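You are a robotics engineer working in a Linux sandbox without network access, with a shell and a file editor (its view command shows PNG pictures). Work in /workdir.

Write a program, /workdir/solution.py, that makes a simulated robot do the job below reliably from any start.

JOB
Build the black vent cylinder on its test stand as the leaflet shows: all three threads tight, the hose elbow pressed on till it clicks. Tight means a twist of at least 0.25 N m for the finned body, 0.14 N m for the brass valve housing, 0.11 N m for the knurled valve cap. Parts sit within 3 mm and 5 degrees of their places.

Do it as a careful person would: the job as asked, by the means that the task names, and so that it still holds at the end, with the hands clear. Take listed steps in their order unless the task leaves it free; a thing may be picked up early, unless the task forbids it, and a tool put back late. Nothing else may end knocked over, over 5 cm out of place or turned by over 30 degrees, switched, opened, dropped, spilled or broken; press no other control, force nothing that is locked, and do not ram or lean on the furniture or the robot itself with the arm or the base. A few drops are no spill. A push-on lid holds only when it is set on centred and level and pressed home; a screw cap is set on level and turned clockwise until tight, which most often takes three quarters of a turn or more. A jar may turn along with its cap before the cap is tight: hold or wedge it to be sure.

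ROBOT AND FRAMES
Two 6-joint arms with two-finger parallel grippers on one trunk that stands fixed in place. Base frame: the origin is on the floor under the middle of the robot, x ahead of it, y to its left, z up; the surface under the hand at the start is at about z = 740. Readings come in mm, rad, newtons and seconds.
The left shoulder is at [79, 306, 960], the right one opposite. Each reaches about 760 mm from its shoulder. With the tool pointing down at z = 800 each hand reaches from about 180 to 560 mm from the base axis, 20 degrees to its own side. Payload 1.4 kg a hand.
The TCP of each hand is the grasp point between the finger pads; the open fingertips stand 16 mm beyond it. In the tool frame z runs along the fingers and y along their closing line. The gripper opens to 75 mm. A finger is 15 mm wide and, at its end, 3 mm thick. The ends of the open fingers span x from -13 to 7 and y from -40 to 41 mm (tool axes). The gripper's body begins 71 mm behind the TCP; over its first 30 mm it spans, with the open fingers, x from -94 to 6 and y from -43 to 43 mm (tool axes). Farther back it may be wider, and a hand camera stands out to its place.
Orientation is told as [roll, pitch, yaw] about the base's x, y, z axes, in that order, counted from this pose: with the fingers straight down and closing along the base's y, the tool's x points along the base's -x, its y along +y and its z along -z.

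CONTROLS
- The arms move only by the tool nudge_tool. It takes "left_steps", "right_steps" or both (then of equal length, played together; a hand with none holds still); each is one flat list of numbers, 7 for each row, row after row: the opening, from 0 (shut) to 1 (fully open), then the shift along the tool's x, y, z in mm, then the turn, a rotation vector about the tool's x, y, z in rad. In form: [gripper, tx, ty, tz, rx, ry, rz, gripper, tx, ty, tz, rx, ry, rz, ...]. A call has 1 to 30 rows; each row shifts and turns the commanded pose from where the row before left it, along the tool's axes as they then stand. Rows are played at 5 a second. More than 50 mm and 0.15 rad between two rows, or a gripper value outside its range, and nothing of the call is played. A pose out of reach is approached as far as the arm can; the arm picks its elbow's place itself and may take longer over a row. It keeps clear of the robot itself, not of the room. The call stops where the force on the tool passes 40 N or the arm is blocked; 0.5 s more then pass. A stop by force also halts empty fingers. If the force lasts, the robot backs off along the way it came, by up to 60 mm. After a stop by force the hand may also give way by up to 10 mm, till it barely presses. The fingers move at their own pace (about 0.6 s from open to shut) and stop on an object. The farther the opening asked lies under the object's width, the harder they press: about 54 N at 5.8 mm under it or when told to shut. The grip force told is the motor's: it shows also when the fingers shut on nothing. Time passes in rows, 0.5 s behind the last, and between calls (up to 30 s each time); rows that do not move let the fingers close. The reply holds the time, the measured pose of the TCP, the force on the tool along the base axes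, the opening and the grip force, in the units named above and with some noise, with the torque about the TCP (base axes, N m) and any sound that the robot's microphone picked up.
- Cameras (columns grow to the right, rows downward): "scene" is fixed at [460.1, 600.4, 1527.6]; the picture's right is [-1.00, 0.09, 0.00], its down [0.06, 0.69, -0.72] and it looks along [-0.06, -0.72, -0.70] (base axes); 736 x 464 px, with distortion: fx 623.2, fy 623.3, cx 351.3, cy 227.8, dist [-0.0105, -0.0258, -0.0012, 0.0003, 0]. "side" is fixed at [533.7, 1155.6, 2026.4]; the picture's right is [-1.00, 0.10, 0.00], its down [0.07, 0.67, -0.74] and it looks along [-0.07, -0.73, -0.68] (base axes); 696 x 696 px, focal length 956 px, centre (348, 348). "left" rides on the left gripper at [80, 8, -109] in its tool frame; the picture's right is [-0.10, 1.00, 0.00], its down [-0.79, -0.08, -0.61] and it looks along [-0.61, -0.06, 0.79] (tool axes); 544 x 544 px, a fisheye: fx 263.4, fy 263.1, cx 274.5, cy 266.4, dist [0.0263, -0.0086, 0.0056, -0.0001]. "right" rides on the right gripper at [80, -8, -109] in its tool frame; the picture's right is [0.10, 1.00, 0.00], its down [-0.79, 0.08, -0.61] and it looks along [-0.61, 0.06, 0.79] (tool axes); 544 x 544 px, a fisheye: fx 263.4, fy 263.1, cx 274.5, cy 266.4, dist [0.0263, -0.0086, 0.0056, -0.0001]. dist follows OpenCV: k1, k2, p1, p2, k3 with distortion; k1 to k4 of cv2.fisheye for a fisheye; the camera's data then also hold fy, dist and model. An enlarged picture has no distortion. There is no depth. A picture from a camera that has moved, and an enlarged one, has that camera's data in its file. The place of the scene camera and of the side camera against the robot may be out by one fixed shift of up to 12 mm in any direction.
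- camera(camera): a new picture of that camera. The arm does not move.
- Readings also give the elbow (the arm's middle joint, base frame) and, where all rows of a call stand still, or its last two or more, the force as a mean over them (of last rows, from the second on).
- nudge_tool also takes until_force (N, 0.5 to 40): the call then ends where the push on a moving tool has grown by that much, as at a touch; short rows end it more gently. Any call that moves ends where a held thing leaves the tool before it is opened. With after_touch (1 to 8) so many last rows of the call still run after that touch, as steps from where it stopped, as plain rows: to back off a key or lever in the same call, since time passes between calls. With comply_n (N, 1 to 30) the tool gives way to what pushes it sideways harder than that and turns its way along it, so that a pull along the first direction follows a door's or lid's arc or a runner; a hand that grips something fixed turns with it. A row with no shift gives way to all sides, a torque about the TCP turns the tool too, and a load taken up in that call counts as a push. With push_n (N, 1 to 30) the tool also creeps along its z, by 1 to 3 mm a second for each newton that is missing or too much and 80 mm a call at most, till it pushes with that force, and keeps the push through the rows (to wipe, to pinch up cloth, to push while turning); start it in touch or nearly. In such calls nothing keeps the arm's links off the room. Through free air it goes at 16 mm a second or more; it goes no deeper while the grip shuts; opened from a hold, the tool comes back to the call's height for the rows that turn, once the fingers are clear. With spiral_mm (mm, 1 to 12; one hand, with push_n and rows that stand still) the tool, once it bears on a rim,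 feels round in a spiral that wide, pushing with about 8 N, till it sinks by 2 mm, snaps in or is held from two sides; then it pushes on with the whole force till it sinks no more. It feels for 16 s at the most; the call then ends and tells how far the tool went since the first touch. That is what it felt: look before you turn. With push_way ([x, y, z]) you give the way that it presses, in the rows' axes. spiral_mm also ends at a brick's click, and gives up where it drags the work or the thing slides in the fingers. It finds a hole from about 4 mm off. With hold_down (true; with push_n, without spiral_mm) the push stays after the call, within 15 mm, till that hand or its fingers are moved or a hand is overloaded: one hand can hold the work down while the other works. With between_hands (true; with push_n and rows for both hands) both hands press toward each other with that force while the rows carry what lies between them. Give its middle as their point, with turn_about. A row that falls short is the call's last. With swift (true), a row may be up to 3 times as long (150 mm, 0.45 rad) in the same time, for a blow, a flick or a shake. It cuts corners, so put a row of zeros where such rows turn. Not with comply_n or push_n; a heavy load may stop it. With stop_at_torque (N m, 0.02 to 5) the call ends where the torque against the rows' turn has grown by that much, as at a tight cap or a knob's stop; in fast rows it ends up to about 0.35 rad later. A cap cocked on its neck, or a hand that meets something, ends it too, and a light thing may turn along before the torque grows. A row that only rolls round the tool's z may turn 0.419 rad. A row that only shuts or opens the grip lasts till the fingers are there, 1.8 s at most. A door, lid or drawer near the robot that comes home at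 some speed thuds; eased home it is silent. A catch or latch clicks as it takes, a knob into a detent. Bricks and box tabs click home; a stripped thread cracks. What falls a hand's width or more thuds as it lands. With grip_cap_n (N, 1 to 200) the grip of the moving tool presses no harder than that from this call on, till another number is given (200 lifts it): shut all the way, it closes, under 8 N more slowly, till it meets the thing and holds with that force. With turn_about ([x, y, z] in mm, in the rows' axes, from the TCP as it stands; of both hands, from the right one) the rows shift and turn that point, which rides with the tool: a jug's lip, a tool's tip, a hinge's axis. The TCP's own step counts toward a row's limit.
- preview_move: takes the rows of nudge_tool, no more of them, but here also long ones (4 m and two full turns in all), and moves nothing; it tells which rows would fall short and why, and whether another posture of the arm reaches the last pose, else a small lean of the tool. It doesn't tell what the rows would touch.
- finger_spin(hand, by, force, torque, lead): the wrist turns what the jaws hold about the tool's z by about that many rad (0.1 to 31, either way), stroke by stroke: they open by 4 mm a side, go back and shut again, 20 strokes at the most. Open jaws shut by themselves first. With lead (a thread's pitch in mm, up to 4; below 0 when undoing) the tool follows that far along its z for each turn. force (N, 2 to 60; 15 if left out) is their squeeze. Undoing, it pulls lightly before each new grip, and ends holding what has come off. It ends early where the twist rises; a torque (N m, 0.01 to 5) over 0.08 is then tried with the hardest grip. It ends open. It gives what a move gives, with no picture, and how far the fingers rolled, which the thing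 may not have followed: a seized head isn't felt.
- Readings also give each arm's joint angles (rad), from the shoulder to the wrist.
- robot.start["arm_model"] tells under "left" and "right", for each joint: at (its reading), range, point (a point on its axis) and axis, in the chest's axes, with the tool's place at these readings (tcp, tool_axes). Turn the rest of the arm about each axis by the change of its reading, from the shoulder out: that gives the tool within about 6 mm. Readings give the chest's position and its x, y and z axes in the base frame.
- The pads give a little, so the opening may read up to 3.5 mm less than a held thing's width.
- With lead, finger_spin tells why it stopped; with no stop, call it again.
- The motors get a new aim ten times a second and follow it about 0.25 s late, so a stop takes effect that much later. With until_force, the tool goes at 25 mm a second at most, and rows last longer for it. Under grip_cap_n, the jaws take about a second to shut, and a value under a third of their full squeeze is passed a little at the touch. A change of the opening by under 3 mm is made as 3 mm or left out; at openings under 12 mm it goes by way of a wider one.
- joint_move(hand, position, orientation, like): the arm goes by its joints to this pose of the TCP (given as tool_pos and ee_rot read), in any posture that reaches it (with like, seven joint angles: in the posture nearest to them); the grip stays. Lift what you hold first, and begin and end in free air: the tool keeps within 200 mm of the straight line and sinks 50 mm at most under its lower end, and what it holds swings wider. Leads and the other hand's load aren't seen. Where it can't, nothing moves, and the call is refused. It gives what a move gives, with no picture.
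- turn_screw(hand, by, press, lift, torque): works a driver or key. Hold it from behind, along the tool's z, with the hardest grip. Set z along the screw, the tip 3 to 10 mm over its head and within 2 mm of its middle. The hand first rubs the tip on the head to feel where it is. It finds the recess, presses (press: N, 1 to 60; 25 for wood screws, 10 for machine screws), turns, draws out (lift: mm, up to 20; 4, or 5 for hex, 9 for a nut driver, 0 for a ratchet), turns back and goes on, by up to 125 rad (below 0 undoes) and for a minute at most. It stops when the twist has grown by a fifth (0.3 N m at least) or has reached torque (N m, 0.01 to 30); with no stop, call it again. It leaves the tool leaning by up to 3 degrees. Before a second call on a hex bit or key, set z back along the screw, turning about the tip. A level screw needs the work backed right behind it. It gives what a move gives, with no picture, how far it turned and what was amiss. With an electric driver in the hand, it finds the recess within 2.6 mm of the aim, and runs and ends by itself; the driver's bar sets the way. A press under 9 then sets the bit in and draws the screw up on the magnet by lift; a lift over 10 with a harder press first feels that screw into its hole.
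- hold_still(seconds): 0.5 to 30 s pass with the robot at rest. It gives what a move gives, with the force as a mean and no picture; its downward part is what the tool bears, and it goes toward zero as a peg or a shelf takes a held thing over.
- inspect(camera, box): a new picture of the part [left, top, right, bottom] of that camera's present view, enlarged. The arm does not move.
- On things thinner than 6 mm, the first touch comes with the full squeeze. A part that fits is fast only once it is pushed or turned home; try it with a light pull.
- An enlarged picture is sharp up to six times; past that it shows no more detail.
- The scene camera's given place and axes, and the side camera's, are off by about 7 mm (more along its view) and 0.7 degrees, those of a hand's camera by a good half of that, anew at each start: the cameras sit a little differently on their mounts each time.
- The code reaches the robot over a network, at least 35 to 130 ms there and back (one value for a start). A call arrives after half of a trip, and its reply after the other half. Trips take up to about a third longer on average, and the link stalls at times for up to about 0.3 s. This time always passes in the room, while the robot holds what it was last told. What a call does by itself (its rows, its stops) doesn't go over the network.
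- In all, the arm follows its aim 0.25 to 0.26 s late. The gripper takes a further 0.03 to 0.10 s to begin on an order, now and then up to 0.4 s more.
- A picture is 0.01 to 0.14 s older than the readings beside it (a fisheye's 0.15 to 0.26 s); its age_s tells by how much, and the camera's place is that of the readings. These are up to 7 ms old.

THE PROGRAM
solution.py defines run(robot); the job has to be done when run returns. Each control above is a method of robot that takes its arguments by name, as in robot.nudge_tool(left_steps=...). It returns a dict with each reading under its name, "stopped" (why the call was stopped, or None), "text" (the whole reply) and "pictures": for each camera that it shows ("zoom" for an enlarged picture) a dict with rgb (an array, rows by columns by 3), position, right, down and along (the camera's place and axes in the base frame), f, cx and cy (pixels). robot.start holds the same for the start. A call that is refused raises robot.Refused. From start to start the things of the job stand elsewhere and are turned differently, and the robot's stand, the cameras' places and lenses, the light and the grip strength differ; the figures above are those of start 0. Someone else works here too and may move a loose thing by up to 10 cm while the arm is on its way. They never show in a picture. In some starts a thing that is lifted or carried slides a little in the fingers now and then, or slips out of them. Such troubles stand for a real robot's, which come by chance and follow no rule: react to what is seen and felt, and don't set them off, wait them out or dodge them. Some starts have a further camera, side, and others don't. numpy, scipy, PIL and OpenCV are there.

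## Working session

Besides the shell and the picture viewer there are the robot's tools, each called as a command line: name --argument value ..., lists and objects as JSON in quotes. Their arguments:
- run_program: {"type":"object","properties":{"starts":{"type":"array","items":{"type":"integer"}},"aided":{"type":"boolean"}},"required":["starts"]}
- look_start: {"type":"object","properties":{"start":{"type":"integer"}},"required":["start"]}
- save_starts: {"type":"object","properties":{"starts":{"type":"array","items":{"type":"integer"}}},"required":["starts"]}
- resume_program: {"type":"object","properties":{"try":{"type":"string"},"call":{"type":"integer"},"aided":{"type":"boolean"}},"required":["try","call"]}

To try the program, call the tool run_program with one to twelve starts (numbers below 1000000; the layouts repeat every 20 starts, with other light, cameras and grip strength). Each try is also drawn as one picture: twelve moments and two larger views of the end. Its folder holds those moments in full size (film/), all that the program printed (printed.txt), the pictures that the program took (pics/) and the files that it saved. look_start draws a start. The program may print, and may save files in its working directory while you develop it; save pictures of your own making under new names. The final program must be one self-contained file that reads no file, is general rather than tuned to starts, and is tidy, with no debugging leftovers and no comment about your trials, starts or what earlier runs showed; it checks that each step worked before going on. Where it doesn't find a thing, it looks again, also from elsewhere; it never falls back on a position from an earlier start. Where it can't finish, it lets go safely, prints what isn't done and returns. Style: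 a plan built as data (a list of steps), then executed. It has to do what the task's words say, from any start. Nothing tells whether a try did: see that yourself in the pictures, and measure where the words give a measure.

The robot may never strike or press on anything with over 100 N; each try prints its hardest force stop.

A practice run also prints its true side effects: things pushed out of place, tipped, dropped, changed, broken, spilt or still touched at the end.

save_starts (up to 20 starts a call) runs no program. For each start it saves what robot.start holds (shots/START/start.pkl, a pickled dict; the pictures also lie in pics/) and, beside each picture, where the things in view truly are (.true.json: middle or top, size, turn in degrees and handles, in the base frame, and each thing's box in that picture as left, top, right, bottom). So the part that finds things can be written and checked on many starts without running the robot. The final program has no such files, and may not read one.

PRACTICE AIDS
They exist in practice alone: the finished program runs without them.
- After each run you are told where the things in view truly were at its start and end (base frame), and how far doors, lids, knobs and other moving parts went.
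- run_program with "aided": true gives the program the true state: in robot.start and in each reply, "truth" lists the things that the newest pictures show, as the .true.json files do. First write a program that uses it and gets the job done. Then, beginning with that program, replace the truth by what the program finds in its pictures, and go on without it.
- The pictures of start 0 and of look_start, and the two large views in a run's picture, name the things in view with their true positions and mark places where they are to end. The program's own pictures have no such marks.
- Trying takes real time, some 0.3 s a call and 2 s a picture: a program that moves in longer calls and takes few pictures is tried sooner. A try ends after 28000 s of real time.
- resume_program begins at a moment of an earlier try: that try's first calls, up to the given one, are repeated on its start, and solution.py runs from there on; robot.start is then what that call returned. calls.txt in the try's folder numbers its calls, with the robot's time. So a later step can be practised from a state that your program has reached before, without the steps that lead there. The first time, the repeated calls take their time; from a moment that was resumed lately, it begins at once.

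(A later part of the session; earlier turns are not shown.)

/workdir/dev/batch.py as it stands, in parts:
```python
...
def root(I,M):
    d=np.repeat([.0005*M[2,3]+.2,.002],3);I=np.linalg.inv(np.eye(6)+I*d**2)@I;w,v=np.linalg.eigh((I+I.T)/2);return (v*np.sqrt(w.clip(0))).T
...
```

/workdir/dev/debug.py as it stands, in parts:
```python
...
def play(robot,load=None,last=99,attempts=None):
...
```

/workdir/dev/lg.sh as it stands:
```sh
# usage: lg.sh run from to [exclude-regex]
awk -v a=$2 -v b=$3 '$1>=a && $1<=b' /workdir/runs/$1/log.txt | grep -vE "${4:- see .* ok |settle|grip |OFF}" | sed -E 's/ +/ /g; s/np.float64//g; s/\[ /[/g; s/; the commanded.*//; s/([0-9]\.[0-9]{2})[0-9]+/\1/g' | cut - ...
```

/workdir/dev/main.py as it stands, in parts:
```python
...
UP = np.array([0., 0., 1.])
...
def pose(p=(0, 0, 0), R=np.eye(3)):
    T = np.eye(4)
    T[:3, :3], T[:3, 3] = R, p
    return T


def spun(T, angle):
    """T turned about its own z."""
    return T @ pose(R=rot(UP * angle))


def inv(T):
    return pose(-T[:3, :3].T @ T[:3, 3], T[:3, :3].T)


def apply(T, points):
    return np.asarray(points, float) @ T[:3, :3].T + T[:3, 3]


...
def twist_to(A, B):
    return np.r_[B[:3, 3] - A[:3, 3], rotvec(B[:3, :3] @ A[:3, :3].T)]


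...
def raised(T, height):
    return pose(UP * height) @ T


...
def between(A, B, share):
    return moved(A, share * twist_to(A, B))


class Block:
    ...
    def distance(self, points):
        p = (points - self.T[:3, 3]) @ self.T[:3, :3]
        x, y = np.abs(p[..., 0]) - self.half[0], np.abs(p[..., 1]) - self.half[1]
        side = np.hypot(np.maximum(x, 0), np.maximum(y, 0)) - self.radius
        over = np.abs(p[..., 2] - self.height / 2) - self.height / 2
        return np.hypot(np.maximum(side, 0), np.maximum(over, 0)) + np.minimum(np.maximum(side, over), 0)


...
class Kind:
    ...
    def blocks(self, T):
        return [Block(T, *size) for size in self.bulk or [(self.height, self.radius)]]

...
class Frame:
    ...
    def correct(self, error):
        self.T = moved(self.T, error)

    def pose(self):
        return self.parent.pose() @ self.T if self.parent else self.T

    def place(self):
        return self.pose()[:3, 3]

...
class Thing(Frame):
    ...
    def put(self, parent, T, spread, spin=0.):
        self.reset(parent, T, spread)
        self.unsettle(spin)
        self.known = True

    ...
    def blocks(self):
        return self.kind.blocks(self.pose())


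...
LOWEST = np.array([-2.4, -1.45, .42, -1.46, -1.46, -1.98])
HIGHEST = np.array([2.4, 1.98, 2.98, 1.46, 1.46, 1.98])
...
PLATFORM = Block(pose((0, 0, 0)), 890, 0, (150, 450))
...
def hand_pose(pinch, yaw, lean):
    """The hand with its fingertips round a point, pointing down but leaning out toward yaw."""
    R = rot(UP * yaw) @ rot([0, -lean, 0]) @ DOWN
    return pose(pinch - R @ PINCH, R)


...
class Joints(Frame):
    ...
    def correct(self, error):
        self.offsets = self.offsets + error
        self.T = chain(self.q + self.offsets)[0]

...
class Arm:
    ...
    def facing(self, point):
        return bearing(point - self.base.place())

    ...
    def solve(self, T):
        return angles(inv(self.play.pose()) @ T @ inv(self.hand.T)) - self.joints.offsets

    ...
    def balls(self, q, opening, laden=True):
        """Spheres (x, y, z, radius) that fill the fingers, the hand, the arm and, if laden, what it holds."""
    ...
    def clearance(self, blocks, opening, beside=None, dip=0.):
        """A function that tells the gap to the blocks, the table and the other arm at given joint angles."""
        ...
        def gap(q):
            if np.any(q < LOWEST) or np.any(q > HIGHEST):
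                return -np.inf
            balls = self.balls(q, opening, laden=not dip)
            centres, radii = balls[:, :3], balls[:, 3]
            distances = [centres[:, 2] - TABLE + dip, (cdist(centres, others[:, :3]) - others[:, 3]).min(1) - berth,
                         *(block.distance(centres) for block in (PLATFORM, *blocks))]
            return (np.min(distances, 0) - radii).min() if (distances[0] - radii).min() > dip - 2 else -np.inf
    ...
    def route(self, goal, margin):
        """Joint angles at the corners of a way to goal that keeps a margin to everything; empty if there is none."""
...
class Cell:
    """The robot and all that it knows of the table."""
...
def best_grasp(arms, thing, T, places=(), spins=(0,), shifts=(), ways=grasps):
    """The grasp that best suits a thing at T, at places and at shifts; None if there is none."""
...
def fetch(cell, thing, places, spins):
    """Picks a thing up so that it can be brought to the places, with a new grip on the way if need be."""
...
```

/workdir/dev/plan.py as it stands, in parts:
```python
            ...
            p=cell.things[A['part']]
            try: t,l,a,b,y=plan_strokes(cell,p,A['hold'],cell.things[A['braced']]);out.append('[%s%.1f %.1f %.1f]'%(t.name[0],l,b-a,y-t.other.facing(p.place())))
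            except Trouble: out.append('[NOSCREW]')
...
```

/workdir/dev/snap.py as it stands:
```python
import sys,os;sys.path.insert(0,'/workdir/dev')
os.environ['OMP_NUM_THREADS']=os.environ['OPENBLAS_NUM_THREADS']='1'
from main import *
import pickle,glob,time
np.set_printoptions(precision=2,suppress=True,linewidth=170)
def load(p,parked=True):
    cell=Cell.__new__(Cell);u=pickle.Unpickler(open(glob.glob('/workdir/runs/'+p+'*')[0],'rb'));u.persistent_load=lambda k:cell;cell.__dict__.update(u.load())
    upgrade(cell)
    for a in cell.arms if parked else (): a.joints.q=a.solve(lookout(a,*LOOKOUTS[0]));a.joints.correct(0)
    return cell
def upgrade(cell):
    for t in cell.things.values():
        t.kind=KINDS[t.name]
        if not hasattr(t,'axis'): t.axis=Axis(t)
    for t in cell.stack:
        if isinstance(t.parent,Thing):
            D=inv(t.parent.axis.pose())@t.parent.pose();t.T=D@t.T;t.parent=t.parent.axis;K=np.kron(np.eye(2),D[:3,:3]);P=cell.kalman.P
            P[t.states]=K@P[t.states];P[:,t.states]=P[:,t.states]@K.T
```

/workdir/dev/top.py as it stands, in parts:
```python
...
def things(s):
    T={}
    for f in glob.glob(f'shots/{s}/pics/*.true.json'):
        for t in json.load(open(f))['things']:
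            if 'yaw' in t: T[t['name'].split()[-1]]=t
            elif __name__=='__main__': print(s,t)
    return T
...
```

run_program --starts '[53,55,56,57,58,59,47,51,60,63,118,105]' --aided true

```text
start 53: the program ran to its end; ended at 1306 s after 1515 calls; force stops 0; side effects: none; picture: runs/041_start53/film.png
truly, at the start (base frame, mm): vent test stand middle [531.0, 7.0, 770.0], turned 8.0 degrees; vent sleeve middle [498.0, 188.0, 776.0], turned 76.0 degrees; sealing washer middle [448.0, 326.0, 764.0], turned 143.0 degrees; valve poppet middle [636.0, -331.0, 753.0], turned 103.0 degrees; valve spring middle [443.0, -145.0, 751.0], turned 160.0 degrees; finned body middle [619.0, 210.0, 801.0], turned 95.0 degrees; brass valve housing middle [644.0, -114.0, 759.0], turned 17.0 degrees; knurled valve cap middle [421.0, 94.0, 757.0], turned -105.0 degrees; hose elbow middle [431.0, -282.0, 751.0], turned -23.0 degrees; valve parts board middle [545.0, -205.0, 753.0], turned -90.0 degrees; washer rest middle [448.0, 326.0, 753.0], turned -127.0 degrees
truly, at the end (base frame, mm): vent test stand middle [414.0, -59.0, 770.0], turned 11.0 degrees; vent sleeve middle [415.0, -60.0, 796.0], turned 43.0 degrees; sealing washer middle [415.0, -60.0, 820.0], turned 94.0 degrees; valve spring middle [415.0, -60.0, 976.0], turned 175.0 degrees; finned body middle [415.0, -60.0, 883.0], turned 84.0 degrees; brass valve housing middle [415.0, -60.0, 954.0], turned 58.0 degrees; knurled valve cap middle [415.0, -60.0, 984.0], turned -91.0 degrees; hose elbow middle [423.0, -58.0, 1003.0], turned 10.0 degrees; washer rest middle [447.0, 326.0, 753.0], turned -127.0 degrees; black coax plug middle [519.0, 497.0, 747.0], turned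 -90.0 degrees; valve parts board middle [545.0, -205.0, 753.0], turned -90.0 degrees; black coax plug middle [519.0, 553.0, 747.0], turned -90.0 degrees
The vent cylinder is built.
cpu 118

start 55: the program ran to its end; ended at 988 s after 1277 calls; force stops 0; side effects: none; picture: runs/041_start55/film.png
truly, at the start (base frame, mm): vent test stand middle [655.0, 74.0, 770.0], turned 5.0 degrees; vent sleeve middle [479.0, 87.0, 776.0], turned -162.0 degrees; sealing washer middle [430.0, 436.0, 764.0], turned -176.0 degrees; valve poppet middle [424.0, 104.0, 753.0], turned 12.0 degrees; valve spring middle [524.0, -225.0, 751.0], turned -120.0 degrees; finned body middle [564.0, 258.0, 801.0], turned 16.0 degrees; brass valve housing middle [625.0, 170.0, 759.0], turned 60.0 degrees; knurled valve cap middle [553.0, 164.0, 757.0], turned -52.0 degrees; hose elbow middle [562.0, -227.0, 751.0], turned -33.0 degrees; valve parts board middle [545.0, -105.0, 753.0], turned -90.0 degrees; washer rest middle [430.0, 436.0, 753.0], turned -86.0 degrees
truly, at the end (base frame, mm): vent test stand middle [418.0, 110.0, 770.0], turned 5.0 degrees; vent sleeve middle [417.0, 110.0, 796.0], turned -162.0 degrees; sealing washer middle [417.0, 109.0, 820.0], turned 139.0 degrees; valve poppet middle [492.0, 340.0, 753.0], turned 56.0 degrees; valve spring middle [524.0, -225.0, 751.0], turned -120.0 degrees; finned body middle [736.0, 68.0, 769.0], turned -5.0 degrees; brass valve housing middle [625.0, 170.0, 759.0], turned 60.0 degrees; knurled valve cap middle [553.0, 164.0, 757.0], turned -52.0 degrees; hose elbow middle [562.0, -227.0, 751.0], turned -33.0 degrees; washer rest middle [429.0, 436.0, 753.0], turned -86.0 degrees; valve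 parts board middle [545.0, -105.0, 753.0], turned -90.0 degrees
screw on the finned body: the left arm was stopped: stopped in row 7 (left hand): the held thing left the tool; the commanded pose is now the measured one
screw on the finned body: no hand can move the body
screw on the finned body: no hand can move the body
screw on the finned body: no hand can move the body
screw on the finned body: no hand can move the body
screw on the finned body: no hand can move the body
Not done: screw on the finned body; screw in the brass housing; drop in the poppet, head down; set the spring over the poppet; screw on the knurled cap; press on the hose elbow till it clicks; clear the hands
cpu 485

start 56: the program ran to its end; ended at 1220 s after 1328 calls; force stops 0; side effects: none; picture: runs/041_start56/film.png
truly, at the start (base frame, mm): vent test stand middle [511.0, -44.0, 770.0], turned 8.0 degrees; vent sleeve middle [684.0, 335.0, 776.0], turned -157.0 degrees; sealing washer middle [435.0, 347.0, 764.0], turned 160.0 degrees; valve poppet middle [578.0, -234.0, 753.0], turned 24.0 degrees; valve spring middle [370.0, -169.0, 751.0], turned -53.0 degrees; finned body middle [409.0, 192.0, 801.0], turned -102.0 degrees; brass valve housing middle [446.0, 93.0, 759.0], turned -142.0 degrees; knurled valve cap middle [574.0, 124.0, 757.0], turned -75.0 degrees; hose elbow middle [387.0, -116.0, 751.0], turned 81.0 degrees; washer rest middle [435.0, 347.0, 753.0], turned -110.0 degrees; black coax plug middle [469.0, 497.0, 747.0], turned -90.0 degrees; black coax plug middle [469.0, 553.0, 747.0], turned -90.0 degrees; white coax plug middle [469.0, 587.0, 747.0], turned -90.0 degrees; valve parts board middle [495.0, -205.0, 753.0], turned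 -90.0 degrees; white coax plug middle [469.0, 643.0, 747.0], turned -90.0 degrees; black coax lead middle [585.0, 525.0, 743.0]
truly, at the end (base frame, mm): vent test stand middle [389.0, -23.0, 770.0], turned 5.0 degrees; vent sleeve middle [390.0, -23.0, 796.0], turned 151.0 degrees; sealing washer middle [390.0, -23.0, 820.0], turned 108.0 degrees; valve poppet middle [389.0, -23.0, 972.0], turned 68.0 degrees; valve spring middle [389.0, -23.0, 976.0], turned -25.0 degrees; finned body middle [390.0, -23.0, 883.0], turned -118.0 degrees; brass valve housing middle [390.0, -23.0, 954.0], turned -139.0 degrees; knurled valve cap middle [390.0, -23.0, 984.0], turned -77.0 degrees; hose elbow middle [398.0, -23.0, 1003.0], turned 5.0 degrees; washer rest middle [434.0, 347.0, 753.0], turned -110.0 degrees; valve parts board middle [495.0, -205.0, 753.0], turned -90.0 degrees; black coax plug middle [469.0, 497.0, 747.0], turned -90.0 degrees; black coax plug middle [469.0, 553.0, 747.0], turned -90.0 degrees; white coax plug middle [469.0, 587.0, 747.0], turned -90.0 degrees
The vent cylinder is built.
cpu 94

start 57: the program ran to its end; ended at 1799 s after 1853 calls; force stops 0; side effects: none; picture: runs/041_start57/film.png
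truly, at the start (base frame, mm): vent test stand middle [507.0, 154.0, 770.0], turned -24.0 degrees; vent sleeve middle [238.0, 321.0, 776.0], turned 143.0 degrees; sealing washer middle [523.0, 300.0, 764.0], turned -149.0 degrees; valve poppet middle [558.0, -137.0, 753.0], turned -146.0 degrees; valve spring middle [431.0, -233.0, 751.0], turned 76.0 degrees; finned body middle [337.0, 262.0, 801.0], turned 42.0 degrees; brass valve housing middle [363.0, 132.0, 759.0], turned 97.0 degrees; knurled valve cap middle [495.0, -231.0, 757.0], turned 157.0 degrees; hose elbow middle [373.0, 17.0, 751.0], turned -151.0 degrees; washer rest middle [523.0, 300.0, 753.0], turned -59.0 degrees; valve parts board middle [445.0, -105.0, 753.0], turned -90.0 degrees
truly, at the end (base frame, mm): vent test stand middle [463.0, 107.0, 770.0], turned -22.0 degrees; vent sleeve middle [464.0, 108.0, 796.0], turned 130.0 degrees; sealing washer middle [464.0, 108.0, 820.0], turned -177.0 degrees; valve poppet middle [463.0, 107.0, 972.0], turned -140.0 degrees; valve spring middle [463.0, 108.0, 976.0], turned 105.0 degrees; finned body middle [464.0, 108.0, 883.0], turned 45.0 degrees; brass valve housing middle [464.0, 108.0, 954.0], turned 104.0 degrees; knurled valve cap middle [464.0, 108.0, 984.0], turned -144.0 degrees; hose elbow middle [471.0, 104.0, 1003.0], turned -23.0 degrees; washer rest middle [523.0, 300.0, 753.0], turned -59.0 degrees; valve parts board middle [445.0, -105.0, 753.0], turned -90.0 degrees; black coax plug middle [420.0, 597.0, 747.0], turned -90.0 degrees
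slide the sleeve over the pipe: the fingers missed the sleeve
slide the sleeve over the pipe: the right arm did not arrive
slide the sleeve over the pipe: the sleeve is no longer where it was
slide the sleeve over the pipe: the right arm did not arrive
The vent cylinder is built.
cpu 118

start 58: the program ran to its end; ended at 1487 s after 1518 calls; force stops 0; side effects: none; picture: runs/041_start58/film.png
truly, at the start (base frame, mm): vent test stand middle [560.0, 209.0, 770.0], turned -95.0 degrees; vent sleeve middle [389.0, 134.0, 776.0], turned 127.0 degrees; sealing washer middle [540.0, 328.0, 764.0], turned 150.0 degrees; valve poppet middle [463.0, 35.0, 753.0], turned -34.0 degrees; valve spring middle [425.0, -100.0, 751.0], turned -10.0 degrees; finned body middle [331.0, 277.0, 801.0], turned -115.0 degrees; brass valve housing middle [695.0, -38.0, 759.0], turned 30.0 degrees; knurled valve cap middle [485.0, -228.0, 757.0], turned -27.0 degrees; hose elbow middle [646.0, -189.0, 751.0], turned -150.0 degrees; washer rest middle [540.0, 328.0, 753.0], turned -120.0 degrees
truly, at the end (base frame, mm): vent test stand middle [505.0, 152.0, 770.0], turned -94.0 degrees; vent sleeve middle [505.0, 152.0, 796.0], turned 137.0 degrees; sealing washer middle [505.0, 152.0, 820.0], turned 130.0 degrees; valve poppet middle [506.0, 153.0, 972.0], turned -20.0 degrees; valve spring middle [505.0, 153.0, 976.0], turned 18.0 degrees; finned body middle [505.0, 152.0, 883.0], turned -115.0 degrees; brass valve housing middle [505.0, 152.0, 954.0], turned 72.0 degrees; knurled valve cap middle [505.0, 152.0, 984.0], turned 62.0 degrees; hose elbow middle [505.0, 144.0, 1003.0], turned -92.0 degrees; washer rest middle [539.0, 328.0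, 753.0], turned -120.0 degrees; valve parts board middle [545.0, -105.0, 753.0], turned -90.0 degrees
The vent cylinder is built.
cpu 93

start 59: the program ran to its end; ended at 1233 s after 1310 calls; force stops 0; side effects: none; picture: runs/041_start59/film.png
truly, at the start (base frame, mm): vent test stand middle [508.0, -124.0, 770.0], turned -80.0 degrees; vent sleeve middle [319.0, -347.0, 776.0], turned 100.0 degrees; sealing washer middle [466.0, 41.0, 764.0], turned -158.0 degrees; valve poppet middle [532.0, -518.0, 753.0], turned -5.0 degrees; valve spring middle [452.0, -310.0, 751.0], turned 55.0 degrees; finned body middle [328.0, 124.0, 801.0], turned -142.0 degrees; brass valve housing middle [530.0, -278.0, 759.0], turned 67.0 degrees; knurled valve cap middle [416.0, -231.0, 757.0], turned -168.0 degrees; hose elbow middle [327.0, -532.0, 751.0], turned 92.0 degrees; washer rest middle [466.0, 41.0, 753.0], turned -68.0 degrees; black coax plug middle [419.0, 197.0, 747.0], turned -90.0 degrees; valve parts board middle [445.0, -505.0, 753.0], turned -90.0 degrees; black coax plug middle [419.0, 253.0, 747.0], turned -90.0 degrees; white coax plug middle [419.0, 287.0, 747.0], turned -90.0 degrees; black coax lead middle [535.0, 225.0, 743.0]; white coax plug middle [419.0, 343.0, 747.0], turned -90.0 degrees
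truly, at the end (base frame, mm): vent test stand middle [424.0, -116.0, 770.0], turned -81.0 degrees; vent sleeve middle [424.0, -117.0, 796.0], turned 124.0 degrees; sealing washer middle [424.0, -117.0, 820.0], turned -179.0 degrees; valve poppet middle [424.0, -116.0, 972.0], turned 36.0 degrees; valve spring middle [424.0, -117.0, 976.0], turned 84.0 degrees; finned body middle [424.0, -117.0, 883.0], turned -146.0 degrees; brass valve housing middle [424.0, -117.0, 954.0], turned 118.0 degrees; knurled valve cap middle [424.0, -117.0, 984.0], turned -124.0 degrees; hose elbow middle [425.0, -125.0, 1003.0], turned -81.0 degrees; white coax plug middle [419.0, 343.0, 747.0], turned -90.0 degrees; white coax plug middle [419.0, 287.0, 747.0], turned -90.0 degrees; black coax plug middle [419.0, 253.0, 747.0], turned -90.0 degrees; test load middle [510.0, 430.0, 791.0], turned -90.0 degrees; black coax plug middle [419.0, 197.0, 747.0], turned -90.0 degrees; white coax lead middle [535.0, 315.0, 743.0]; valve parts board middle [445.0, -505.0, 753.0], turned -90.0 degrees
The vent cylinder is built.
cpu 87

start 47: the program ran to its end; ended at 1185 s after 1296 calls; force stops 0; side effects: none; picture: runs/041_start47/film.png
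truly, at the start (base frame, mm): vent test stand middle [344.0, 128.0, 770.0], turned -169.0 degrees; vent sleeve middle [301.0, 334.0, 776.0], turned -4.0 degrees; sealing washer middle [511.0, 436.0, 764.0], turned 178.0 degrees; valve poppet middle [562.0, 93.0, 753.0], turned 1.0 degrees; valve spring middle [528.0, -76.0, 751.0], turned -49.0 degrees; finned body middle [439.0, 256.0, 801.0], turned -79.0 degrees; brass valve housing middle [454.0, 149.0, 759.0], turned 175.0 degrees; knurled valve cap middle [560.0, -163.0, 757.0], turned -164.0 degrees; hose elbow middle [462.0, -227.0, 751.0], turned 165.0 degrees; valve parts board middle [445.0, -105.0, 753.0], turned -90.0 degrees; washer rest middle [511.0, 436.0, 753.0], turned -92.0 degrees; vent leaflet middle [729.0, 143.0, 873.0], turned -84.0 degrees; black coax plug middle [420.0, 597.0, 747.0], turned -90.0 degrees
truly, at the end (base frame, mm): vent test stand middle [344.0, 128.0, 770.0], turned -169.0 degrees; vent sleeve middle [344.0, 129.0, 796.0], turned -54.0 degrees; sealing washer middle [344.0, 129.0, 820.0], turned 126.0 degrees; valve poppet middle [345.0, 129.0, 972.0], turned -14.0 degrees; valve spring middle [344.0, 129.0, 976.0], turned 18.0 degrees; finned body middle [344.0, 129.0, 883.0], turned -86.0 degrees; brass valve housing middle [344.0, 129.0, 954.0], turned -119.0 degrees; knurled valve cap middle [344.0, 129.0, 984.0], turned -112.0 degrees; hose elbow middle [337.0, 126.0, 1003.0], turned -163.0 degrees; washer rest middle [510.0, 436.0, 753.0], turned -92.0 degrees; valve parts board middle [445.0, -105.0, 753.0], turned -90.0 degrees; black coax plug middle [420.0, 597.0, 747.0], turned -90.0 degrees
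screw on the knurled cap: the cap is no longer where it was
The vent cylinder is built.
cpu 88

start 51: the program ran to its end; ended at 1215 s after 1322 calls; force stops 0; side effects: none; picture: runs/041_start51/film.png
truly, at the start (base frame, mm): vent test stand middle [484.0, 294.0, 770.0], turned -103.0 degrees; vent sleeve middle [417.0, 512.0, 776.0], turned 56.0 degrees; sealing washer middle [302.0, 598.0, 764.0], turned -167.0 degrees; valve poppet middle [492.0, 393.0, 753.0], turned 28.0 degrees; valve spring middle [559.0, 142.0, 751.0], turned -151.0 degrees; finned body middle [288.0, 411.0, 801.0], turned 70.0 degrees; brass valve housing middle [546.0, 480.0, 759.0], turned -163.0 degrees; knurled valve cap middle [323.0, 161.0, 757.0], turned -137.0 degrees; hose elbow middle [554.0, 79.0, 751.0], turned 117.0 degrees; valve parts board middle [445.0, 95.0, 753.0], turned -90.0 degrees; washer rest middle [302.0, 598.0, 753.0], turned -77.0 degrees
truly, at the end (base frame, mm): vent test stand middle [377.0, 266.0, 770.0], turned -104.0 degrees; vent sleeve middle [377.0, 267.0, 796.0], turned 36.0 degrees; sealing washer middle [377.0, 267.0, 820.0], turned 128.0 degrees; valve poppet middle [377.0, 267.0, 972.0], turned 13.0 degrees; valve spring middle [378.0, 267.0, 976.0], turned -137.0 degrees; finned body middle [377.0, 267.0, 883.0], turned 48.0 degrees; brass valve housing middle [377.0, 267.0, 954.0], turned -153.0 degrees; knurled valve cap middle [377.0, 267.0, 984.0], turned -90.0 degrees; hose elbow middle [375.0, 258.0, 1003.0], turned -103.0 degrees; valve parts board middle [445.0, 95.0, 753.0], turned -90.0 degrees; washer rest middle [300.0, 597.0, 753.0], turned -77.0 degrees
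The vent cylinder is built.
cpu 88

start 60: the program ran to its end; ended at 1155 s after 1261 calls; force stops 0; side effects: none; picture: runs/041_start60/film.png
truly, at the start (base frame, mm): vent test stand middle [360.0, -54.0, 770.0], turned 165.0 degrees; vent sleeve middle [518.0, 75.0, 776.0], turned 121.0 degrees; sealing washer middle [644.0, 138.0, 764.0], turned 157.0 degrees; valve poppet middle [588.0, -150.0, 753.0], turned -18.0 degrees; valve spring middle [457.0, -296.0, 751.0], turned -20.0 degrees; finned body middle [617.0, -85.0, 801.0], turned 22.0 degrees; brass valve housing middle [427.0, -336.0, 759.0], turned -100.0 degrees; knurled valve cap middle [254.0, -459.0, 757.0], turned 27.0 degrees; hose elbow middle [365.0, -198.0, 751.0], turned -123.0 degrees; valve parts board middle [311.0, -318.0, 753.0], turned -135.0 degrees; washer rest middle [644.0, 138.0, 753.0], turned -113.0 degrees
truly, at the end (base frame, mm): vent test stand middle [360.0, -55.0, 770.0], turned 165.0 degrees; vent sleeve middle [360.0, -55.0, 796.0], turned 105.0 degrees; sealing washer middle [360.0, -55.0, 820.0], turned 126.0 degrees; valve poppet middle [360.0, -55.0, 972.0], turned 9.0 degrees; valve spring middle [360.0, -55.0, 976.0], turned 25.0 degrees; finned body middle [360.0, -55.0, 883.0], turned 65.0 degrees; brass valve housing middle [360.0, -55.0, 954.0], turned -105.0 degrees; knurled valve cap middle [360.0, -55.0, 984.0], turned 42.0 degrees; hose elbow middle [352.0, -53.0, 1003.0], turned 165.0 degrees; valve parts board middle [311.0, -318.0, 753.0], turned -135.0 degrees
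The vent cylinder is built.
cpu 83

start 63: the program ran to its end; ended at 1517 s after 1606 calls; force stops 0; side effects: none; picture: runs/041_start63/film.png
truly, at the start (base frame, mm): vent test stand middle [665.0, -109.0, 770.0], turned 71.0 degrees; vent sleeve middle [355.0, -213.0, 776.0], turned -13.0 degrees; sealing washer middle [463.0, 69.0, 764.0], turned -170.0 degrees; valve poppet middle [506.0, -532.0, 753.0], turned 172.0 degrees; valve spring middle [462.0, -237.0, 751.0], turned 73.0 degrees; finned body middle [624.0, 26.0, 801.0], turned -11.0 degrees; brass valve housing middle [475.0, -132.0, 759.0], turned -149.0 degrees; knurled valve cap middle [572.0, -240.0, 757.0], turned 12.0 degrees; hose elbow middle [665.0, -233.0, 751.0], turned -168.0 degrees; washer rest middle [463.0, 69.0, 753.0], turned -80.0 degrees; black coax plug middle [519.0, 297.0, 747.0], turned -90.0 degrees; valve parts board middle [545.0, -405.0, 753.0], turned -90.0 degrees
truly, at the end (base frame, mm): vent test stand middle [439.0, -111.0, 770.0], turned 72.0 degrees; vent sleeve middle [439.0, -111.0, 796.0], turned -8.0 degrees; sealing washer middle [439.0, -111.0, 820.0], turned 165.0 degrees; valve poppet middle [439.0, -111.0, 972.0], turned -128.0 degrees; valve spring middle [439.0, -111.0, 976.0], turned 86.0 degrees; finned body middle [439.0, -111.0, 883.0], turned 3.0 degrees; brass valve housing middle [439.0, -111.0, 954.0], turned -138.0 degrees; knurled valve cap middle [439.0, -111.0, 984.0], turned 55.0 degrees; hose elbow middle [442.0, -104.0, 1003.0], turned 71.0 degrees; black coax plug middle [519.0, 297.0, 747.0], turned -90.0 degrees; black coax plug middle [519.0, 353.0, 747.0], turned -90.0 degrees; white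 coax plug middle [519.0, 387.0, 747.0], turned -90.0 degrees; white coax plug middle [519.0, 443.0, 747.0], turned -90.0 degrees; valve parts board middle [545.0, -405.0, 753.0], turned -90.0 degrees; washer rest middle [462.0, 68.0, 753.0], turned -80.0 degrees; test load middle [610.0, 530.0, 791.0], turned -90.0 degrees
press on the hose elbow till it clicks: the left arm has no free way
The vent cylinder is built.
cpu 104

start 118: the program ran to its end; ended at 987 s after 1744 calls; force stops 0; side effects: none; picture: runs/041_start118/film.png
truly, at the start (base frame, mm): vent test stand middle [560.0, 209.0, 770.0], turned -95.0 degrees; vent sleeve middle [389.0, 134.0, 776.0], turned 127.0 degrees; sealing washer middle [540.0, 328.0, 764.0], turned 150.0 degrees; valve poppet middle [463.0, 35.0, 753.0], turned -34.0 degrees; valve spring middle [425.0, -100.0, 751.0], turned -10.0 degrees; finned body middle [331.0, 277.0, 801.0], turned -115.0 degrees; brass valve housing middle [695.0, -38.0, 759.0], turned 30.0 degrees; knurled valve cap middle [485.0, -228.0, 757.0], turned -27.0 degrees; hose elbow middle [646.0, -189.0, 751.0], turned -150.0 degrees; washer rest middle [540.0, 328.0, 753.0], turned -120.0 degrees; valve parts board middle [545.0, -105.0, 753.0], turned -90.0 degrees
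truly, at the end (base frame, mm): vent test stand middle [504.0, 144.0, 770.0], turned -94.0 degrees; vent sleeve middle [561.0, 61.0, 774.0], turned -177.0 degrees; sealing washer middle [540.0, 328.0, 764.0], turned 150.0 degrees; valve poppet middle [463.0, 35.0, 753.0], turned -34.0 degrees; valve spring middle [425.0, -100.0, 751.0], turned -10.0 degrees; finned body middle [331.0, 277.0, 801.0], turned -115.0 degrees; brass valve housing middle [695.0, -38.0, 759.0], turned 30.0 degrees; knurled valve cap middle [485.0, -228.0, 757.0], turned -27.0 degrees; hose elbow middle [646.0, -189.0, 751.0], turned -150.0 degrees; washer rest middle [540.0, 328.0, 753.0], turned -120.0 degrees; valve parts board middle [545.0, -105.0, 753.0], turned -90.0 degrees; black coax plug middle [520.0, 597.0, 747.0], turned -90.0 degrees
slide the sleeve over the pipe: dev drop
slide the sleeve over the pipe: the sleeve is nowhere to be seen
slide the sleeve over the pipe: the sleeve is nowhere to be seen
slide the sleeve over the pipe: the sleeve is nowhere to be seen
slide the sleeve over the pipe: the sleeve is nowhere to be seen
slide the sleeve over the pipe: the sleeve is nowhere to be seen
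Not done: slide the sleeve over the pipe; lay the washer over the stud; screw on the finned body; screw in the brass housing; drop in the poppet, head down; set the spring over the poppet; screw on the knurled cap; press on the hose elbow till it clicks; clear the hands
cpu 499

start 105: the program ran to its end; ended at 1663 s after 1990 calls; force stops 0; side effects: none; picture: runs/041_start105/film.png
truly, at the start (base frame, mm): vent test stand middle [367.0, 144.0, 770.0], turned 85.0 degrees; vent sleeve middle [531.0, 97.0, 776.0], turned 13.0 degrees; sealing washer middle [362.0, 294.0, 764.0], turned -146.0 degrees; valve poppet middle [458.0, 63.0, 753.0], turned -139.0 degrees; valve spring middle [554.0, -171.0, 751.0], turned 112.0 degrees; finned body middle [223.0, 202.0, 801.0], turned -37.0 degrees; brass valve housing middle [504.0, 223.0, 759.0], turned 146.0 degrees; knurled valve cap middle [557.0, -48.0, 757.0], turned 160.0 degrees; hose elbow middle [554.0, -218.0, 751.0], turned 84.0 degrees; washer rest middle [362.0, 294.0, 753.0], turned -56.0 degrees; valve parts board middle [445.0, -155.0, 753.0], turned -90.0 degrees; black coax plug middle [419.0, 547.0, 747.0], turned -90.0 degrees
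truly, at the end (base frame, mm): vent test stand middle [367.0, 144.0, 770.0], turned 85.0 degrees; vent sleeve middle [367.0, 145.0, 796.0], turned 10.0 degrees; sealing washer middle [367.0, 145.0, 820.0], turned -180.0 degrees; valve poppet middle [366.0, 145.0, 972.0], turned -60.0 degrees; valve spring middle [367.0, 146.0, 976.0], turned 140.0 degrees; finned body middle [367.0, 145.0, 883.0], turned -19.0 degrees; brass valve housing middle [367.0, 145.0, 954.0], turned -2.0 degrees; knurled valve cap middle [367.0, 145.0, 984.0], turned -104.0 degrees; hose elbow middle [368.0, 153.0, 1003.0], turned 84.0 degrees; washer rest middle [362.0, 293.0, 753.0], turned -56.0 degrees; valve parts board middle [445.0, -155.0, 753.0], turned -90.0 degrees; black coax plug middle [420.0, 546.0, 747.0], turned -87.0 degrees; black coax plug middle [420.0, 603.0, 747.0], turned -90.0 degrees; white coax plug middle [420.0, 637.0, 747.0], turned -90.0 degrees; black coax lead middle [535.0, 575.0, 743.0]
screw in the brass housing: dev drop
drop in the poppet, head down: dev drop
set the spring over the poppet: dev drop
set the spring over the poppet: the fingers missed the spring
set the spring over the poppet: the fingers missed the spring
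set the spring over the poppet: the fingers missed the spring
screw on the knurled cap: dev drop
press on the hose elbow till it clicks: dev drop
The vent cylinder is built.
cpu 259
```

```bash
cd /workdir; ls runs/041_start57 | grep step | head -4 | tr '\n' ' '; a=$(ls runs/041_start57 | grep step02 | sed -E 's/.*_([0-9]+).pkl/\1/'); sh dev/lg.sh 041_start57 $a $((a+120)) " see .* ok |suppose|TROUBLE in (close|pick)" | head -70
```

```text
step00_0.pkl step01_138.pkl step02_192.pkl step03_506.pkl  192 137 >> mount sleeve cpu 21
 201 137 >> close_on ('right', 'sleeve', 'lean 0.85 r 645 w 54')
 208 157 settle right 2 [-1.6 0.5 -1.9 -0.2 0.1 0.1]
 211 160 ! right hand out of reach, approached as far as the arm can: row 2 (row 2: the arm would meet the robot's body; short by 9.0 mm and 0.0 rad)
 212 160 ! right hand out of reach, approached as far as the arm can: row 1 (row 1: the arm would meet the robot's body; short by 37.0 mm and 0.01 rad)
 213 161 ! right hand out of reach, approached as far as the arm can: row 1 (row 1: the arm would meet the robot's body; short by 31.0 mm and 0.01 rad)
 214 162 ! right hand out of reach, approached as far as the arm can: row 1 (row 1: the arm would meet the robot's body; short by 37.0 mm and 0.01 rad)
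 215 163 ! right hand out of reach, approached as far as the arm can: row 1 (row 1: the arm would meet the robot's body; short by 38.0 mm and 0.03 rad)
 216 164 ! right hand out of reach, approached as far as the arm can: row 1 (row 1: the arm would meet the robot's body; short by 44.0 mm and 0.03 rad)
 217 165 ! right hand out of reach, approached as far as the arm can: row 1 (row 1: the arm would meet the robot's body; short by 46.0 mm and 0.03 rad)
 217 165 settle right 7 [-1.3 0.8 -29.9 -0.1 0.1 0. ]
 220 167 ! right hand out of reach, approached as far as the arm can: row 1 (row 1: the arm would meet the robot's body; short by 48.0 mm and 0.03 rad)
 221 168 ! right hand out of reach, approached as far as the arm can: row 1 (row 1: the arm would meet the robot's body; short by 31.0 mm and 0.03 rad)
 222 169 ! right hand out of reach, approached as far as the arm can: row 1 (row 1: the arm would meet the robot's body; short by 36.0 mm and 0.03 rad)
 223 169 ! right hand out of reach, approached as far as the arm can: row 1 (row 1: the arm would meet the robot's body; short by 33.0 mm and 0.03 rad)
 224 170 ! right hand out of reach, approached as far as the arm can: row 1 (row 1: the arm would meet the robot's body; short by 32.0 mm and 0.03 rad)
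 225 171 ! right hand out of reach, approached as far as the arm can: row 1 (row 1: the arm would meet the robot's body; short by 34.0 mm and 0.03 rad)
 226 172 ! right hand out of reach, approached as far as the arm can: row 1 (row 1: the arm would meet the robot's body; short by 34.0 mm and 0.03 rad)
 226 172 settle right 7 [-1.3 0.8 -33.5 -0.1 0.2 0. ]
 227 173 grip right 22.9
 227 173 TROUBLE in mount the fingers missed the sleeve
 227 173 >> recover 
 229 176 ! right hand out of reach, approached as far as the arm can: row 2 (row 2: the arm would meet the robot's body; short by 38.0 mm and 0.03 rad)
 231 180 OFF right [9.3 28.3 40.5 8.4 -3.1 -0.5] q [1.3 1. 1.1 0. -0. 0. ] sag [34 100 100 -100 4 30] F [0.1 -3.5 9.2]
 233 188 OFF right [15.8 30.8 71.6 -15.4 5.6 1.3] q [0.2 -0.1 1.4 1.4 0.4 0.1] sag [0 0 0 0 0 0] F [1.2 0.7 1.9]
 233 188 TROUBLE in recover the right arm did not arrive
 233 188 >> recover 
 234 190 >> mount sleeve cpu 27
 245 190 FIND sleeve True [234.9 309.4 739.8] [-0. 0. 1.] err [1.9 -1.6 -0.2] cpu 2.3
 245 190 >> close_on ('left', 'sleeve', 'lean 0.30 r 183 w 54')
 249 204 see sleeve left NO q=0.04 sh=1.00 d2=4 w2=1 [1.7 1.8 1.3 0. 0.1 -0. ] err [-9.1 73.4 -0.2]
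 250 204 see sleeve scene NO q=0.04 sh=0.91 d2=1 w2=0 [0.6 0.6 -0.5 0.2 -0.1 0.1] err [-9.1 73.4 -0.2]
 251 204 see sleeve side NO q=0.11 sh=0.83 d2=24 w2=6 [-4.2 1.4 0.3 0.1 0.1 -0.2] err [-9.1 73.4 -0.2]
 252 204 see sleeve left NO q=0.04 sh=1.00 d2=4 w2=1 [1.9 1.6 1.4 -0. 0. -0.1] err [-9.1 73.4 -0.2]
 252 204 TROUBLE in mount the sleeve is no longer where it was
 252 204 >> recover 
 257 215 >> mount sleeve cpu 33
 270 216 FIND sleeve True [245.5 234.3 740. ] [0. 0. 1.] err [1.5 -1.7 -0. ] cpu 2.2
 270 216 >> close_on ('right', 'sleeve', 'lean 0.80 r 565 w 54')
 277 234 settle right 3 [-0.4 -0.7 -0.6 -0.2 0.1 0. ]
 280 237 ! right hand out of reach, approached as far as the arm can: row 3 (row 3: the arm would meet the robot's body; short by 4.0 mm and 0.0 rad)
 281 238 ! right hand out of reach, approached as far as the arm can: row 1 (row 1: the arm would meet the robot's body; short by 22.0 mm and 0.01 rad)
 282 238 ! right hand out of reach, approached as far as the arm can: row 1 (row 1: the arm would meet the robot's body; short by 34.0 mm and 0.0 rad)
 283 239 ! right hand out of reach, approached as far as the arm can: row 1 (row 1: the arm would meet the robot's body; short by 24.0 mm and 0.0 rad)
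 284 240 ! right hand out of reach, approached as far as the arm can: row 1 (row 1: the arm would meet the robot's body; short by 34.0 mm and 0.01 rad)
 285 241 ! right hand out of reach, approached as far as the arm can: row 1 (row 1: the arm would meet the robot's body; short by 36.0 mm and 0.03 rad)
 286 242 ! right hand out of reach, approached as far as the arm can: row 1 (row 1: the arm would meet the robot's body; short by 41.0 mm and 0.03 rad)
 286 242 settle right 7 [-0.9 -2.7 -18.4 -0.3 0.1 -0.1]
 289 244 ! right hand out of reach, approached as far as the arm can: row 1 (row 1: the arm would meet the robot's body; short by 42.0 mm and 0.03 rad)
 290 245 ! right hand out of reach, approached as far as the arm can: row 1 (row 1: the arm would meet the robot's body; short by 45.0 mm and 0.05 rad)
 291 246 ! right hand out of reach, approached as far as the arm can: row 1 (row 1: the arm would meet the robot's body; short by 47.0 mm and 0.05 rad)
 292 246 ! right hand out of reach, approached as far as the arm can: row 1 (row 1: the arm would meet the robot's body; short by 46.0 mm and 0.05 rad)
 293 247 ! right hand out of reach, approached as far as the arm can: row 1 (row 1: the arm would meet the robot's body; short by 46.0 mm and 0.05 rad)
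 294 248 ! right hand out of reach, approached as far as the arm can: row 1 (row 1: the arm would meet the robot's body; short by 46.0 mm and 0.05 rad)
 295 249 ! right hand out of reach, approached as far as the arm can: row 1 (row 1: the arm would meet the robot's body; short by 45.0 mm and 0.05 rad)
 295 249 settle right 7 [-0.5 -2.9 -22.3 -0.2 0.1 -0.1]
 296 251 grip right 52.1
 297 252 OFF right [6.7 19. 18.3 5.4 -2.3 0.2] q [1.2 0.8 1.6 -0.1 -0.1 -0. ] sag [2 100 100 -100 1 14] F [1.2 2.2 -0.2]
 302 254 < pick [48.6 -0. 49.2] lean 48.4 roll -0.1 w 52.1 meant [29.6 -0. 37.7]
 303 258 OFF right [-29.2 -26.8 -58.5 -10.8 8.7 1.4] q [0.8 0.7 1.5 0.3 -0. -0. ] sag [0 0 0 0 0 0] F [-1.1 -0.6 -2.8]
 303 258 TROUBLE in mount the right arm did not arrive
 303 258 >> recover 
 305 265 OFF right [-8.5 0.4 -8. 1.7 -2.5 -1.3] q [-0.1 -0.4 2. 1. -0. 0. ] sag [0 0 0 0 0 0] F [0.9 0.8 -0.4]
 305 265 >> put_back 
 305 265 >> set_down 
 306 269 OFF right [-2.3 -8.4 -7.7 -2.2 1.3 -0.2] q [1.1 0.3 2.2 -0.2 -0. 0. ] sag [0 0 0 0 0 0] F [0.4 1.2 -0.6]
 311 273 OFF right [-3.5 -8.8 -7.9 -2.7 1.3 -0.1] q [1.1 0.3 2.3 -0.4 -0. 0. ] sag [0 0 0 0 0 0] F [2.9 2.7 -1.4]
 312 274 OFF right [-3.6 -9.2 -8.9 -2.7 1.2 -0.1] q [1.1 0.3 2.3 -0.4 -0. 0. ] sag [1 7 4 -20 -1 1] F [1.1 -0.4 -1.2]
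 312 274 settle right 2 [0.4 0.9 0.3 0.2 -0. -0. ]
```

```bash
cd /workdir; a=$(ls runs/041_start63 | grep step09 | sed -E 's/.*_([0-9]+).pkl/\1/'); sh dev/lg.sh 041_start63 $a $((a+125)) "settle|suppose|TROUBLE in (close|pick)| see .* ok " | head -30; grep -B8 "TROUBLE in mount" runs/041_start63/log.txt | cut -c1-150; cat runs/04[01]_*/log.txt | grep " settle " | python -c "
import sys,re,numpy as np
E=np.array([[float(x) for x in re.findall(r'-?\d+\.\d*',l.split('[')[1])] for l in sys.stdin]);n=np.linalg.norm(E[:,:3],axis=1);print(len(n),np.sort(n)[-14:].round(1))"; grep -c "as far as" runs/04[01]_*/log.txt | grep -v ":0"
```

```text
1406 1306 < seated cap [0.1 0. 32. ] [-0. 0.3]
1406 1306 >> mount elbow cpu 92
1414 1316 < barb_way 72 72.0
1414 1316 >> set_aside elbow
1414 1316 >> close_on ('right', 'elbow', 'lean 0.65 r 615 w 16')
1427 1332 grip right 14.9
1431 1334 < pick [8.8 -0. 20.4] lean 36.9 roll -0.0 w 14.9 meant [8.4 0. 20.4]
1431 1334 >> set_down 
1435 1343 see elbow left NO q=0.00 sh=0.00 d2=0 w2=0 [0. 0. 0. 0. 0. 0.] err [0.4 -2.4 -1.3]
1455 1365 >> close_on ('left', 'elbow', 'lean 0.95 r 444 w 16')
1468 1380 grip left 14.9
1472 1382 < pick [10.5 0. 16.8] lean 53.6 roll 0.1 w 14.9 meant [11.5 0. 16.9]
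1472 1382 TROUBLE in mount the left arm has no free way
1472 1382 >> recover 
1474 1389 >> put_back 
1474 1389 >> set_down 
1490 1407 >> mount elbow cpu 97
1497 1413 < barb_way 72 72.0
1497 1413 >> close_on ('right', 'elbow', 'lean 0.60 r 468 w 32')
1511 1432 grip right 31.0
1514 1434 < pick [10.1 -8.2 23.1] lean 34.4 roll -0.0 w 31.0 meant [9.8 -8. 23.7]
1520 1446 see cap side NO q=0.09 sh=0.82 d2=0 w2=0 [0.1 -0.3 0.1 -0.3 -0. 0. ] err [0.3 -3.1 -0.4]
1523 1446 spin 72.4 true 70.0
1524 1446 spin 72.4 true 70.0
1524 1446 < watch [0.6 2.7 60.3] tilt [-0.8 0.1] guide [-0.1 0. ] in hand [10.1 -8.2 23.2] lean 34.3 roll -0.1 w 31.0
1462  1374     see elbow   left  ok q=0.70 sh=1.00 d2=9 w2=2 [-0.  -1.  -0.2 -0.5 -0.9  0.3] err [-0.5 -3.1 -0. ]
1463  1375     settle left 1 [-0.6  1.4 -1.8  0.2 -0.2 -0.2]
1465  1376     see elbow   left  ok q=0.68 sh=1.00 d2=6 w2=1 [ 0.2 -0.7  0.2  0.1 -0.7  0.2] err [-0.6 -2.9 -0. ]
1467  1378     settle left 2 [ 0.  -0.2  1.   0.  -0.1  0.1]
1468  1380     grip left 14.9
1471  1382     see elbow   side  ok q=0.82 sh=0.34 d2=4 w2=1 [-1.8 -0.8 -0.3  0.4 -1.   0.9] err [ 0.  -2.8 -0.3]
1472  1382     see elbow   left  ok q=0.61 sh=0.89 d2=2 w2=2 [ 0.1 -0.3 -0.2 -1.2 -5.5 -1. ] err [-0.  -2.8 -0.6]
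1472  1382   < pick [10.5  0.  16.8] lean 53.6 roll 0.1 w 14.9 meant [11.5  0.  16.9]
1472  1382 TROUBLE in mount the left arm has no free way
2001 [ 3.2  3.2  3.2  3.2  3.3  3.4  3.9  3.9  4.   8.1 18.6 22.5 29.9 33.5]
runs/040_start46/log.txt:1
runs/041_start57/log.txt:31
```

```bash
cd /workdir; grep -B3 -A2 "as far as" runs/040_start46/log.txt | cut -c1-190; grep -E " settle .*\[ *-?([0-9.-]+ +){0,2}-?[5-9]\.[0-9]" runs/04[01]_*/log.txt | cut -c1-120 | head -3; cat > dev/t23.py <<'EOF'
from snap import *
import main
cell=load('041_start63/step09');p,g=cell.things['elbow'],cell.things['cap']
spins=[np.radians(72)];places=[g.axis.pose()@pose(UP*z) for z in (59,28.5)]
main.pick=lambda t,c:None
main.set_down=lambda a,T,s:setattr(p,'T',T)
main.take_stock=lambda c:None
fetch(cell,p,places,spins)
c=best_grasp(cell.arms,p,p.pose(),places,spins);arm=c.arm;print(arm.name,np.arccos(-c.T[2,2]))
arm.joints.q=arm.solve(raised(p.pose()@c.T,45));arm.joints.correct(0);p.put(arm.hand,inv(c.T),np.zeros(6));arm.held=p;arm.width=15
for ds in (-.15,-.1,0,.1,.15):
    goal=arm.solve(spun(places[0],spins[0]+ds)@c.T);gap=arm.clearance(cell.blocks(p),15)
    print(arm.joints.q,goal,'%.1f %.1f'%(gap(arm.joints.q),gap(goal)),len(arm.route(goal,22)),len(arm.route(goal,12)))
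cell=load('041_start57/step02');p=cell.things['sleeve'];arm=cell.arms[1]
for at,h in ((p.place()[:2],31),((245.5,234.3),20)):
    p.T=pose((*at,740));c=best_grasp([arm],p,p.pose())
    q=arm.solve(raised(p.pose()@c.T,h));B=arm.balls(q,75);d=PLATFORM.distance(B[:,:3])-B[:,3];k=np.argsort(d)[:4]
    print(q,k,d[k],B[k[0]],len(B))
    B=arm.balls(q-arm.joints.offsets,75);B[:,:3]=apply(arm.root@inv(arm.play.pose()),B[:,:3]);d=PLATFORM.distance(B[:,:3])-B[:,3];k=np.argsort(d)[:4];print('  as read',k,d[k],B[k[0]])
EOF
python dev/t23.py
```

```text
 739   585     see housing left  ok q=0.78 sh=0.39 d2=1 w2=0 [ 0.4 -0.1  0.7  0.1  1.2  0.1] err [ 0.8  4.2 -0.3]
 740   585     see housing right ok q=0.74 sh=0.77 d2=0 w2=0 [ 0.   0.  -0.3  0.3 -0.8  0.2] err [ 0.7  4.2 -0.3]
 740   585   < watch [  0.3  -0.2 117.5] tilt [0.2 0. ] guide [-0.1  0.2] in hand [15.5  0.1 22.3] lean 48.6 roll 0.0 w 23.1
 741   588    ! right hand out of reach, approached as far as the arm can: row 8 (row 8: the arm would meet the other arm; short by 2.0 mm and 0.105 rad)
 741   588   < turn (1.0,) [  0.3  -0.4 116.5] tilt [0.1 0.3] F [5.9 7.1 6.1]
 744   592    OFF right [ -5.3  -5.7 -21.5  -3.1   2.4  -0.1] q [0.8 0.7 0.9 0.8 0.4 0.3] sag [  0  -1  27 -25  -1   2] F [-2.2 -3.7 -1.7]
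runs/041_start63/log.txt: 545   405     settle left 7 [-0.2  0.8 -8.1  0.5  0.4 -0. ]
left 0.9500000000000002
[-0.95  0.7   1.75  0.48 -0.92 -1.26] [-0.63  1.    0.24  1.38  0.84  0.94] 37.3 -inf 0 0
[-0.95  0.7   1.75  0.48 -0.92 -1.26] [-0.64  1.    0.24  1.33  0.81  0.87] 37.3 -inf 0 0
[-0.95  0.7   1.75  0.48 -0.92 -1.26] [-0.65  0.77  0.69  1.02  0.75  0.74] 37.3 24.8 3 3
[-0.95  0.7   1.75  0.48 -0.92 -1.26] [-0.66  0.67  0.88  0.86  0.67  0.62] 37.3 24.8 3 3
[-0.95  0.7   1.75  0.48 -0.92 -1.26] [-0.67  0.63  0.95  0.8   0.63  0.57] 37.3 24.8 3 3
[ 1.29  1.    1.19  0.02 -0.03  0.01] [6 7 8 4] [15.56 19.75 25.07 29.08] [180.56 292.22 856.88  15.  ] 49
  as read [ 6  7  4 20] [ 8.3  13.1  21.5  22.33] [173.3  297.92 872.95  15.  ]
[ 1.23  0.76  1.61 -0.07 -0.07 -0.03] [6 7 8 4] [22.05 26.74 31.5  35.09] [187.05 211.3  849.98  15.  ] 49
  as read [6 7 4 8] [15.04 20.03 27.8  27.83] [180.04 217.23 864.36  15.  ]
```

```bash
cd /workdir; cp solution.py tmp/stub_041.py; cat > solution.py <<'EOF'
import sys;sys.path.insert(0,'/workdir/dev')
from main import *
import re,pickle
def run(robot):
    cell=Cell(robot);arm=cell.arms[1];rng=np.random.default_rng(0);out=[]
    while len(out)<160:
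        p=np.array([rng.uniform(150,210),rng.uniform(-620,330),rng.choice([755,790,830])])
        T=hand_pose(p,arm.facing(p+(60,0,0))+rng.uniform(-1.3,1.3),rng.uniform(-.3,.9));A=pose((140,0,0))@T
        qs=[arm.solve(between(A,T,u)) for u in (0,.3,.6)]
        if any(np.any(q<LOWEST+.05) or np.any(q>HIGHEST-.05) for q in qs) or arm.clearance([],75)(qs[0])<2: continue
        o=rng.choice([.4,1.]);mid=raised(A,150)
        rows=[o,*twist_to(np.eye(4),inv(arm.hand.pose())@mid),o,*twist_to(np.eye(4),inv(mid)@A),o,*twist_to(np.eye(4),inv(A)@T)]
        r=robot.preview_move(right_steps=[float(x) for x in rows]);out.append((A,T,o,r['text']))
    pickle.dump(out,open('probe.pkl','wb'))
EOF
grep -E "spin|close_on|press_home|snap|grip" runs/041_start47/log.txt | tail -22 | cut -c1-90; for s in 53 56 57 58 59 51 60 63 105; do echo $s $(grep -E "spin " runs/041_start$s/log.txt | tail -4 | awk '{printf "%.1f ", $4-$6}') $(grep close_on runs/041_start$s/log.txt | tail -1 | cut -c24-); done
```

```text
1155  1059   < regrip [ 0.1 -0.2] [('ca', -27.0, 967.0), ('ho', -119.0, 935.0)]
1189  1091 >> close_on ('right', 'elbow', 'lean 0.75 r 416 w 16')
1202  1106     grip right 14.8
1215  1119     spin -170.2 true -171.0
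1216  1119     spin -170.2 true -171.0
1228  1127     spin -169.9 true -170.0
1229  1127     spin -170.4 true -170.0
1237  1131     spin -169.6 true -170.0
1238  1131     spin -170.1 true -170.0
1248  1137     spin -169.3 true -169.0
1249  1137     spin -169.7 true -169.0
1258  1143     spin -176.8 true -169.0
1259  1143     spin -177.7 true -169.0
1260  1143     spin -177.0 true -169.0
1261  1143     spin -176.5 true -169.0
1261  1143 >> press_home elbow cpu 87
1267  1153 >> close_on ('left', 'elbow', 'lean 0.50 r 346 w 16')
1271  1158     spin -176.4 true -169.0
1275  1161     spin -176.6 true -169.0
1278  1164     spin -176.6 true -169.0
1281  1167     grip left 14.8
1291  1177    ! None ['heard: snap']
53 0.9 0.9 0.8 0.8 ('right', 'elbow', 'lean 0.50 r 446 w 16')
56 0.1 0.0 0.0 0.1 ('right', 'elbow', 'lean 0.50 r 430 w 16')
57 -0.4 -0.5 -0.6 -0.5 ('left', 'elbow', 'lean 0.50 r 458 w 16')
58 0.5 0.2 0.2 0.1 ('left', 'elbow', 'lean 0.70 r 460 w 16')
59 0.2 0.2 0.3 0.3 ('right', 'elbow', 'lean 0.50 r 422 w 32')
51 -0.4 -0.3 -0.4 -0.4 ('left', 'elbow', 'lean 0.40 r 315 w 32')
60 1.4 1.4 1.0 0.8 ('right', 'elbow', 'lean 0.50 r 387 w 16')
63 2.5 0.8 0.6 0.5 ('right', 'elbow', 'lean 0.50 r 422 w 16')
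105 0.8 0.9 0.9 1.0 ('left', 'elbow', 'lean 0.40 r 332 w 32')
```

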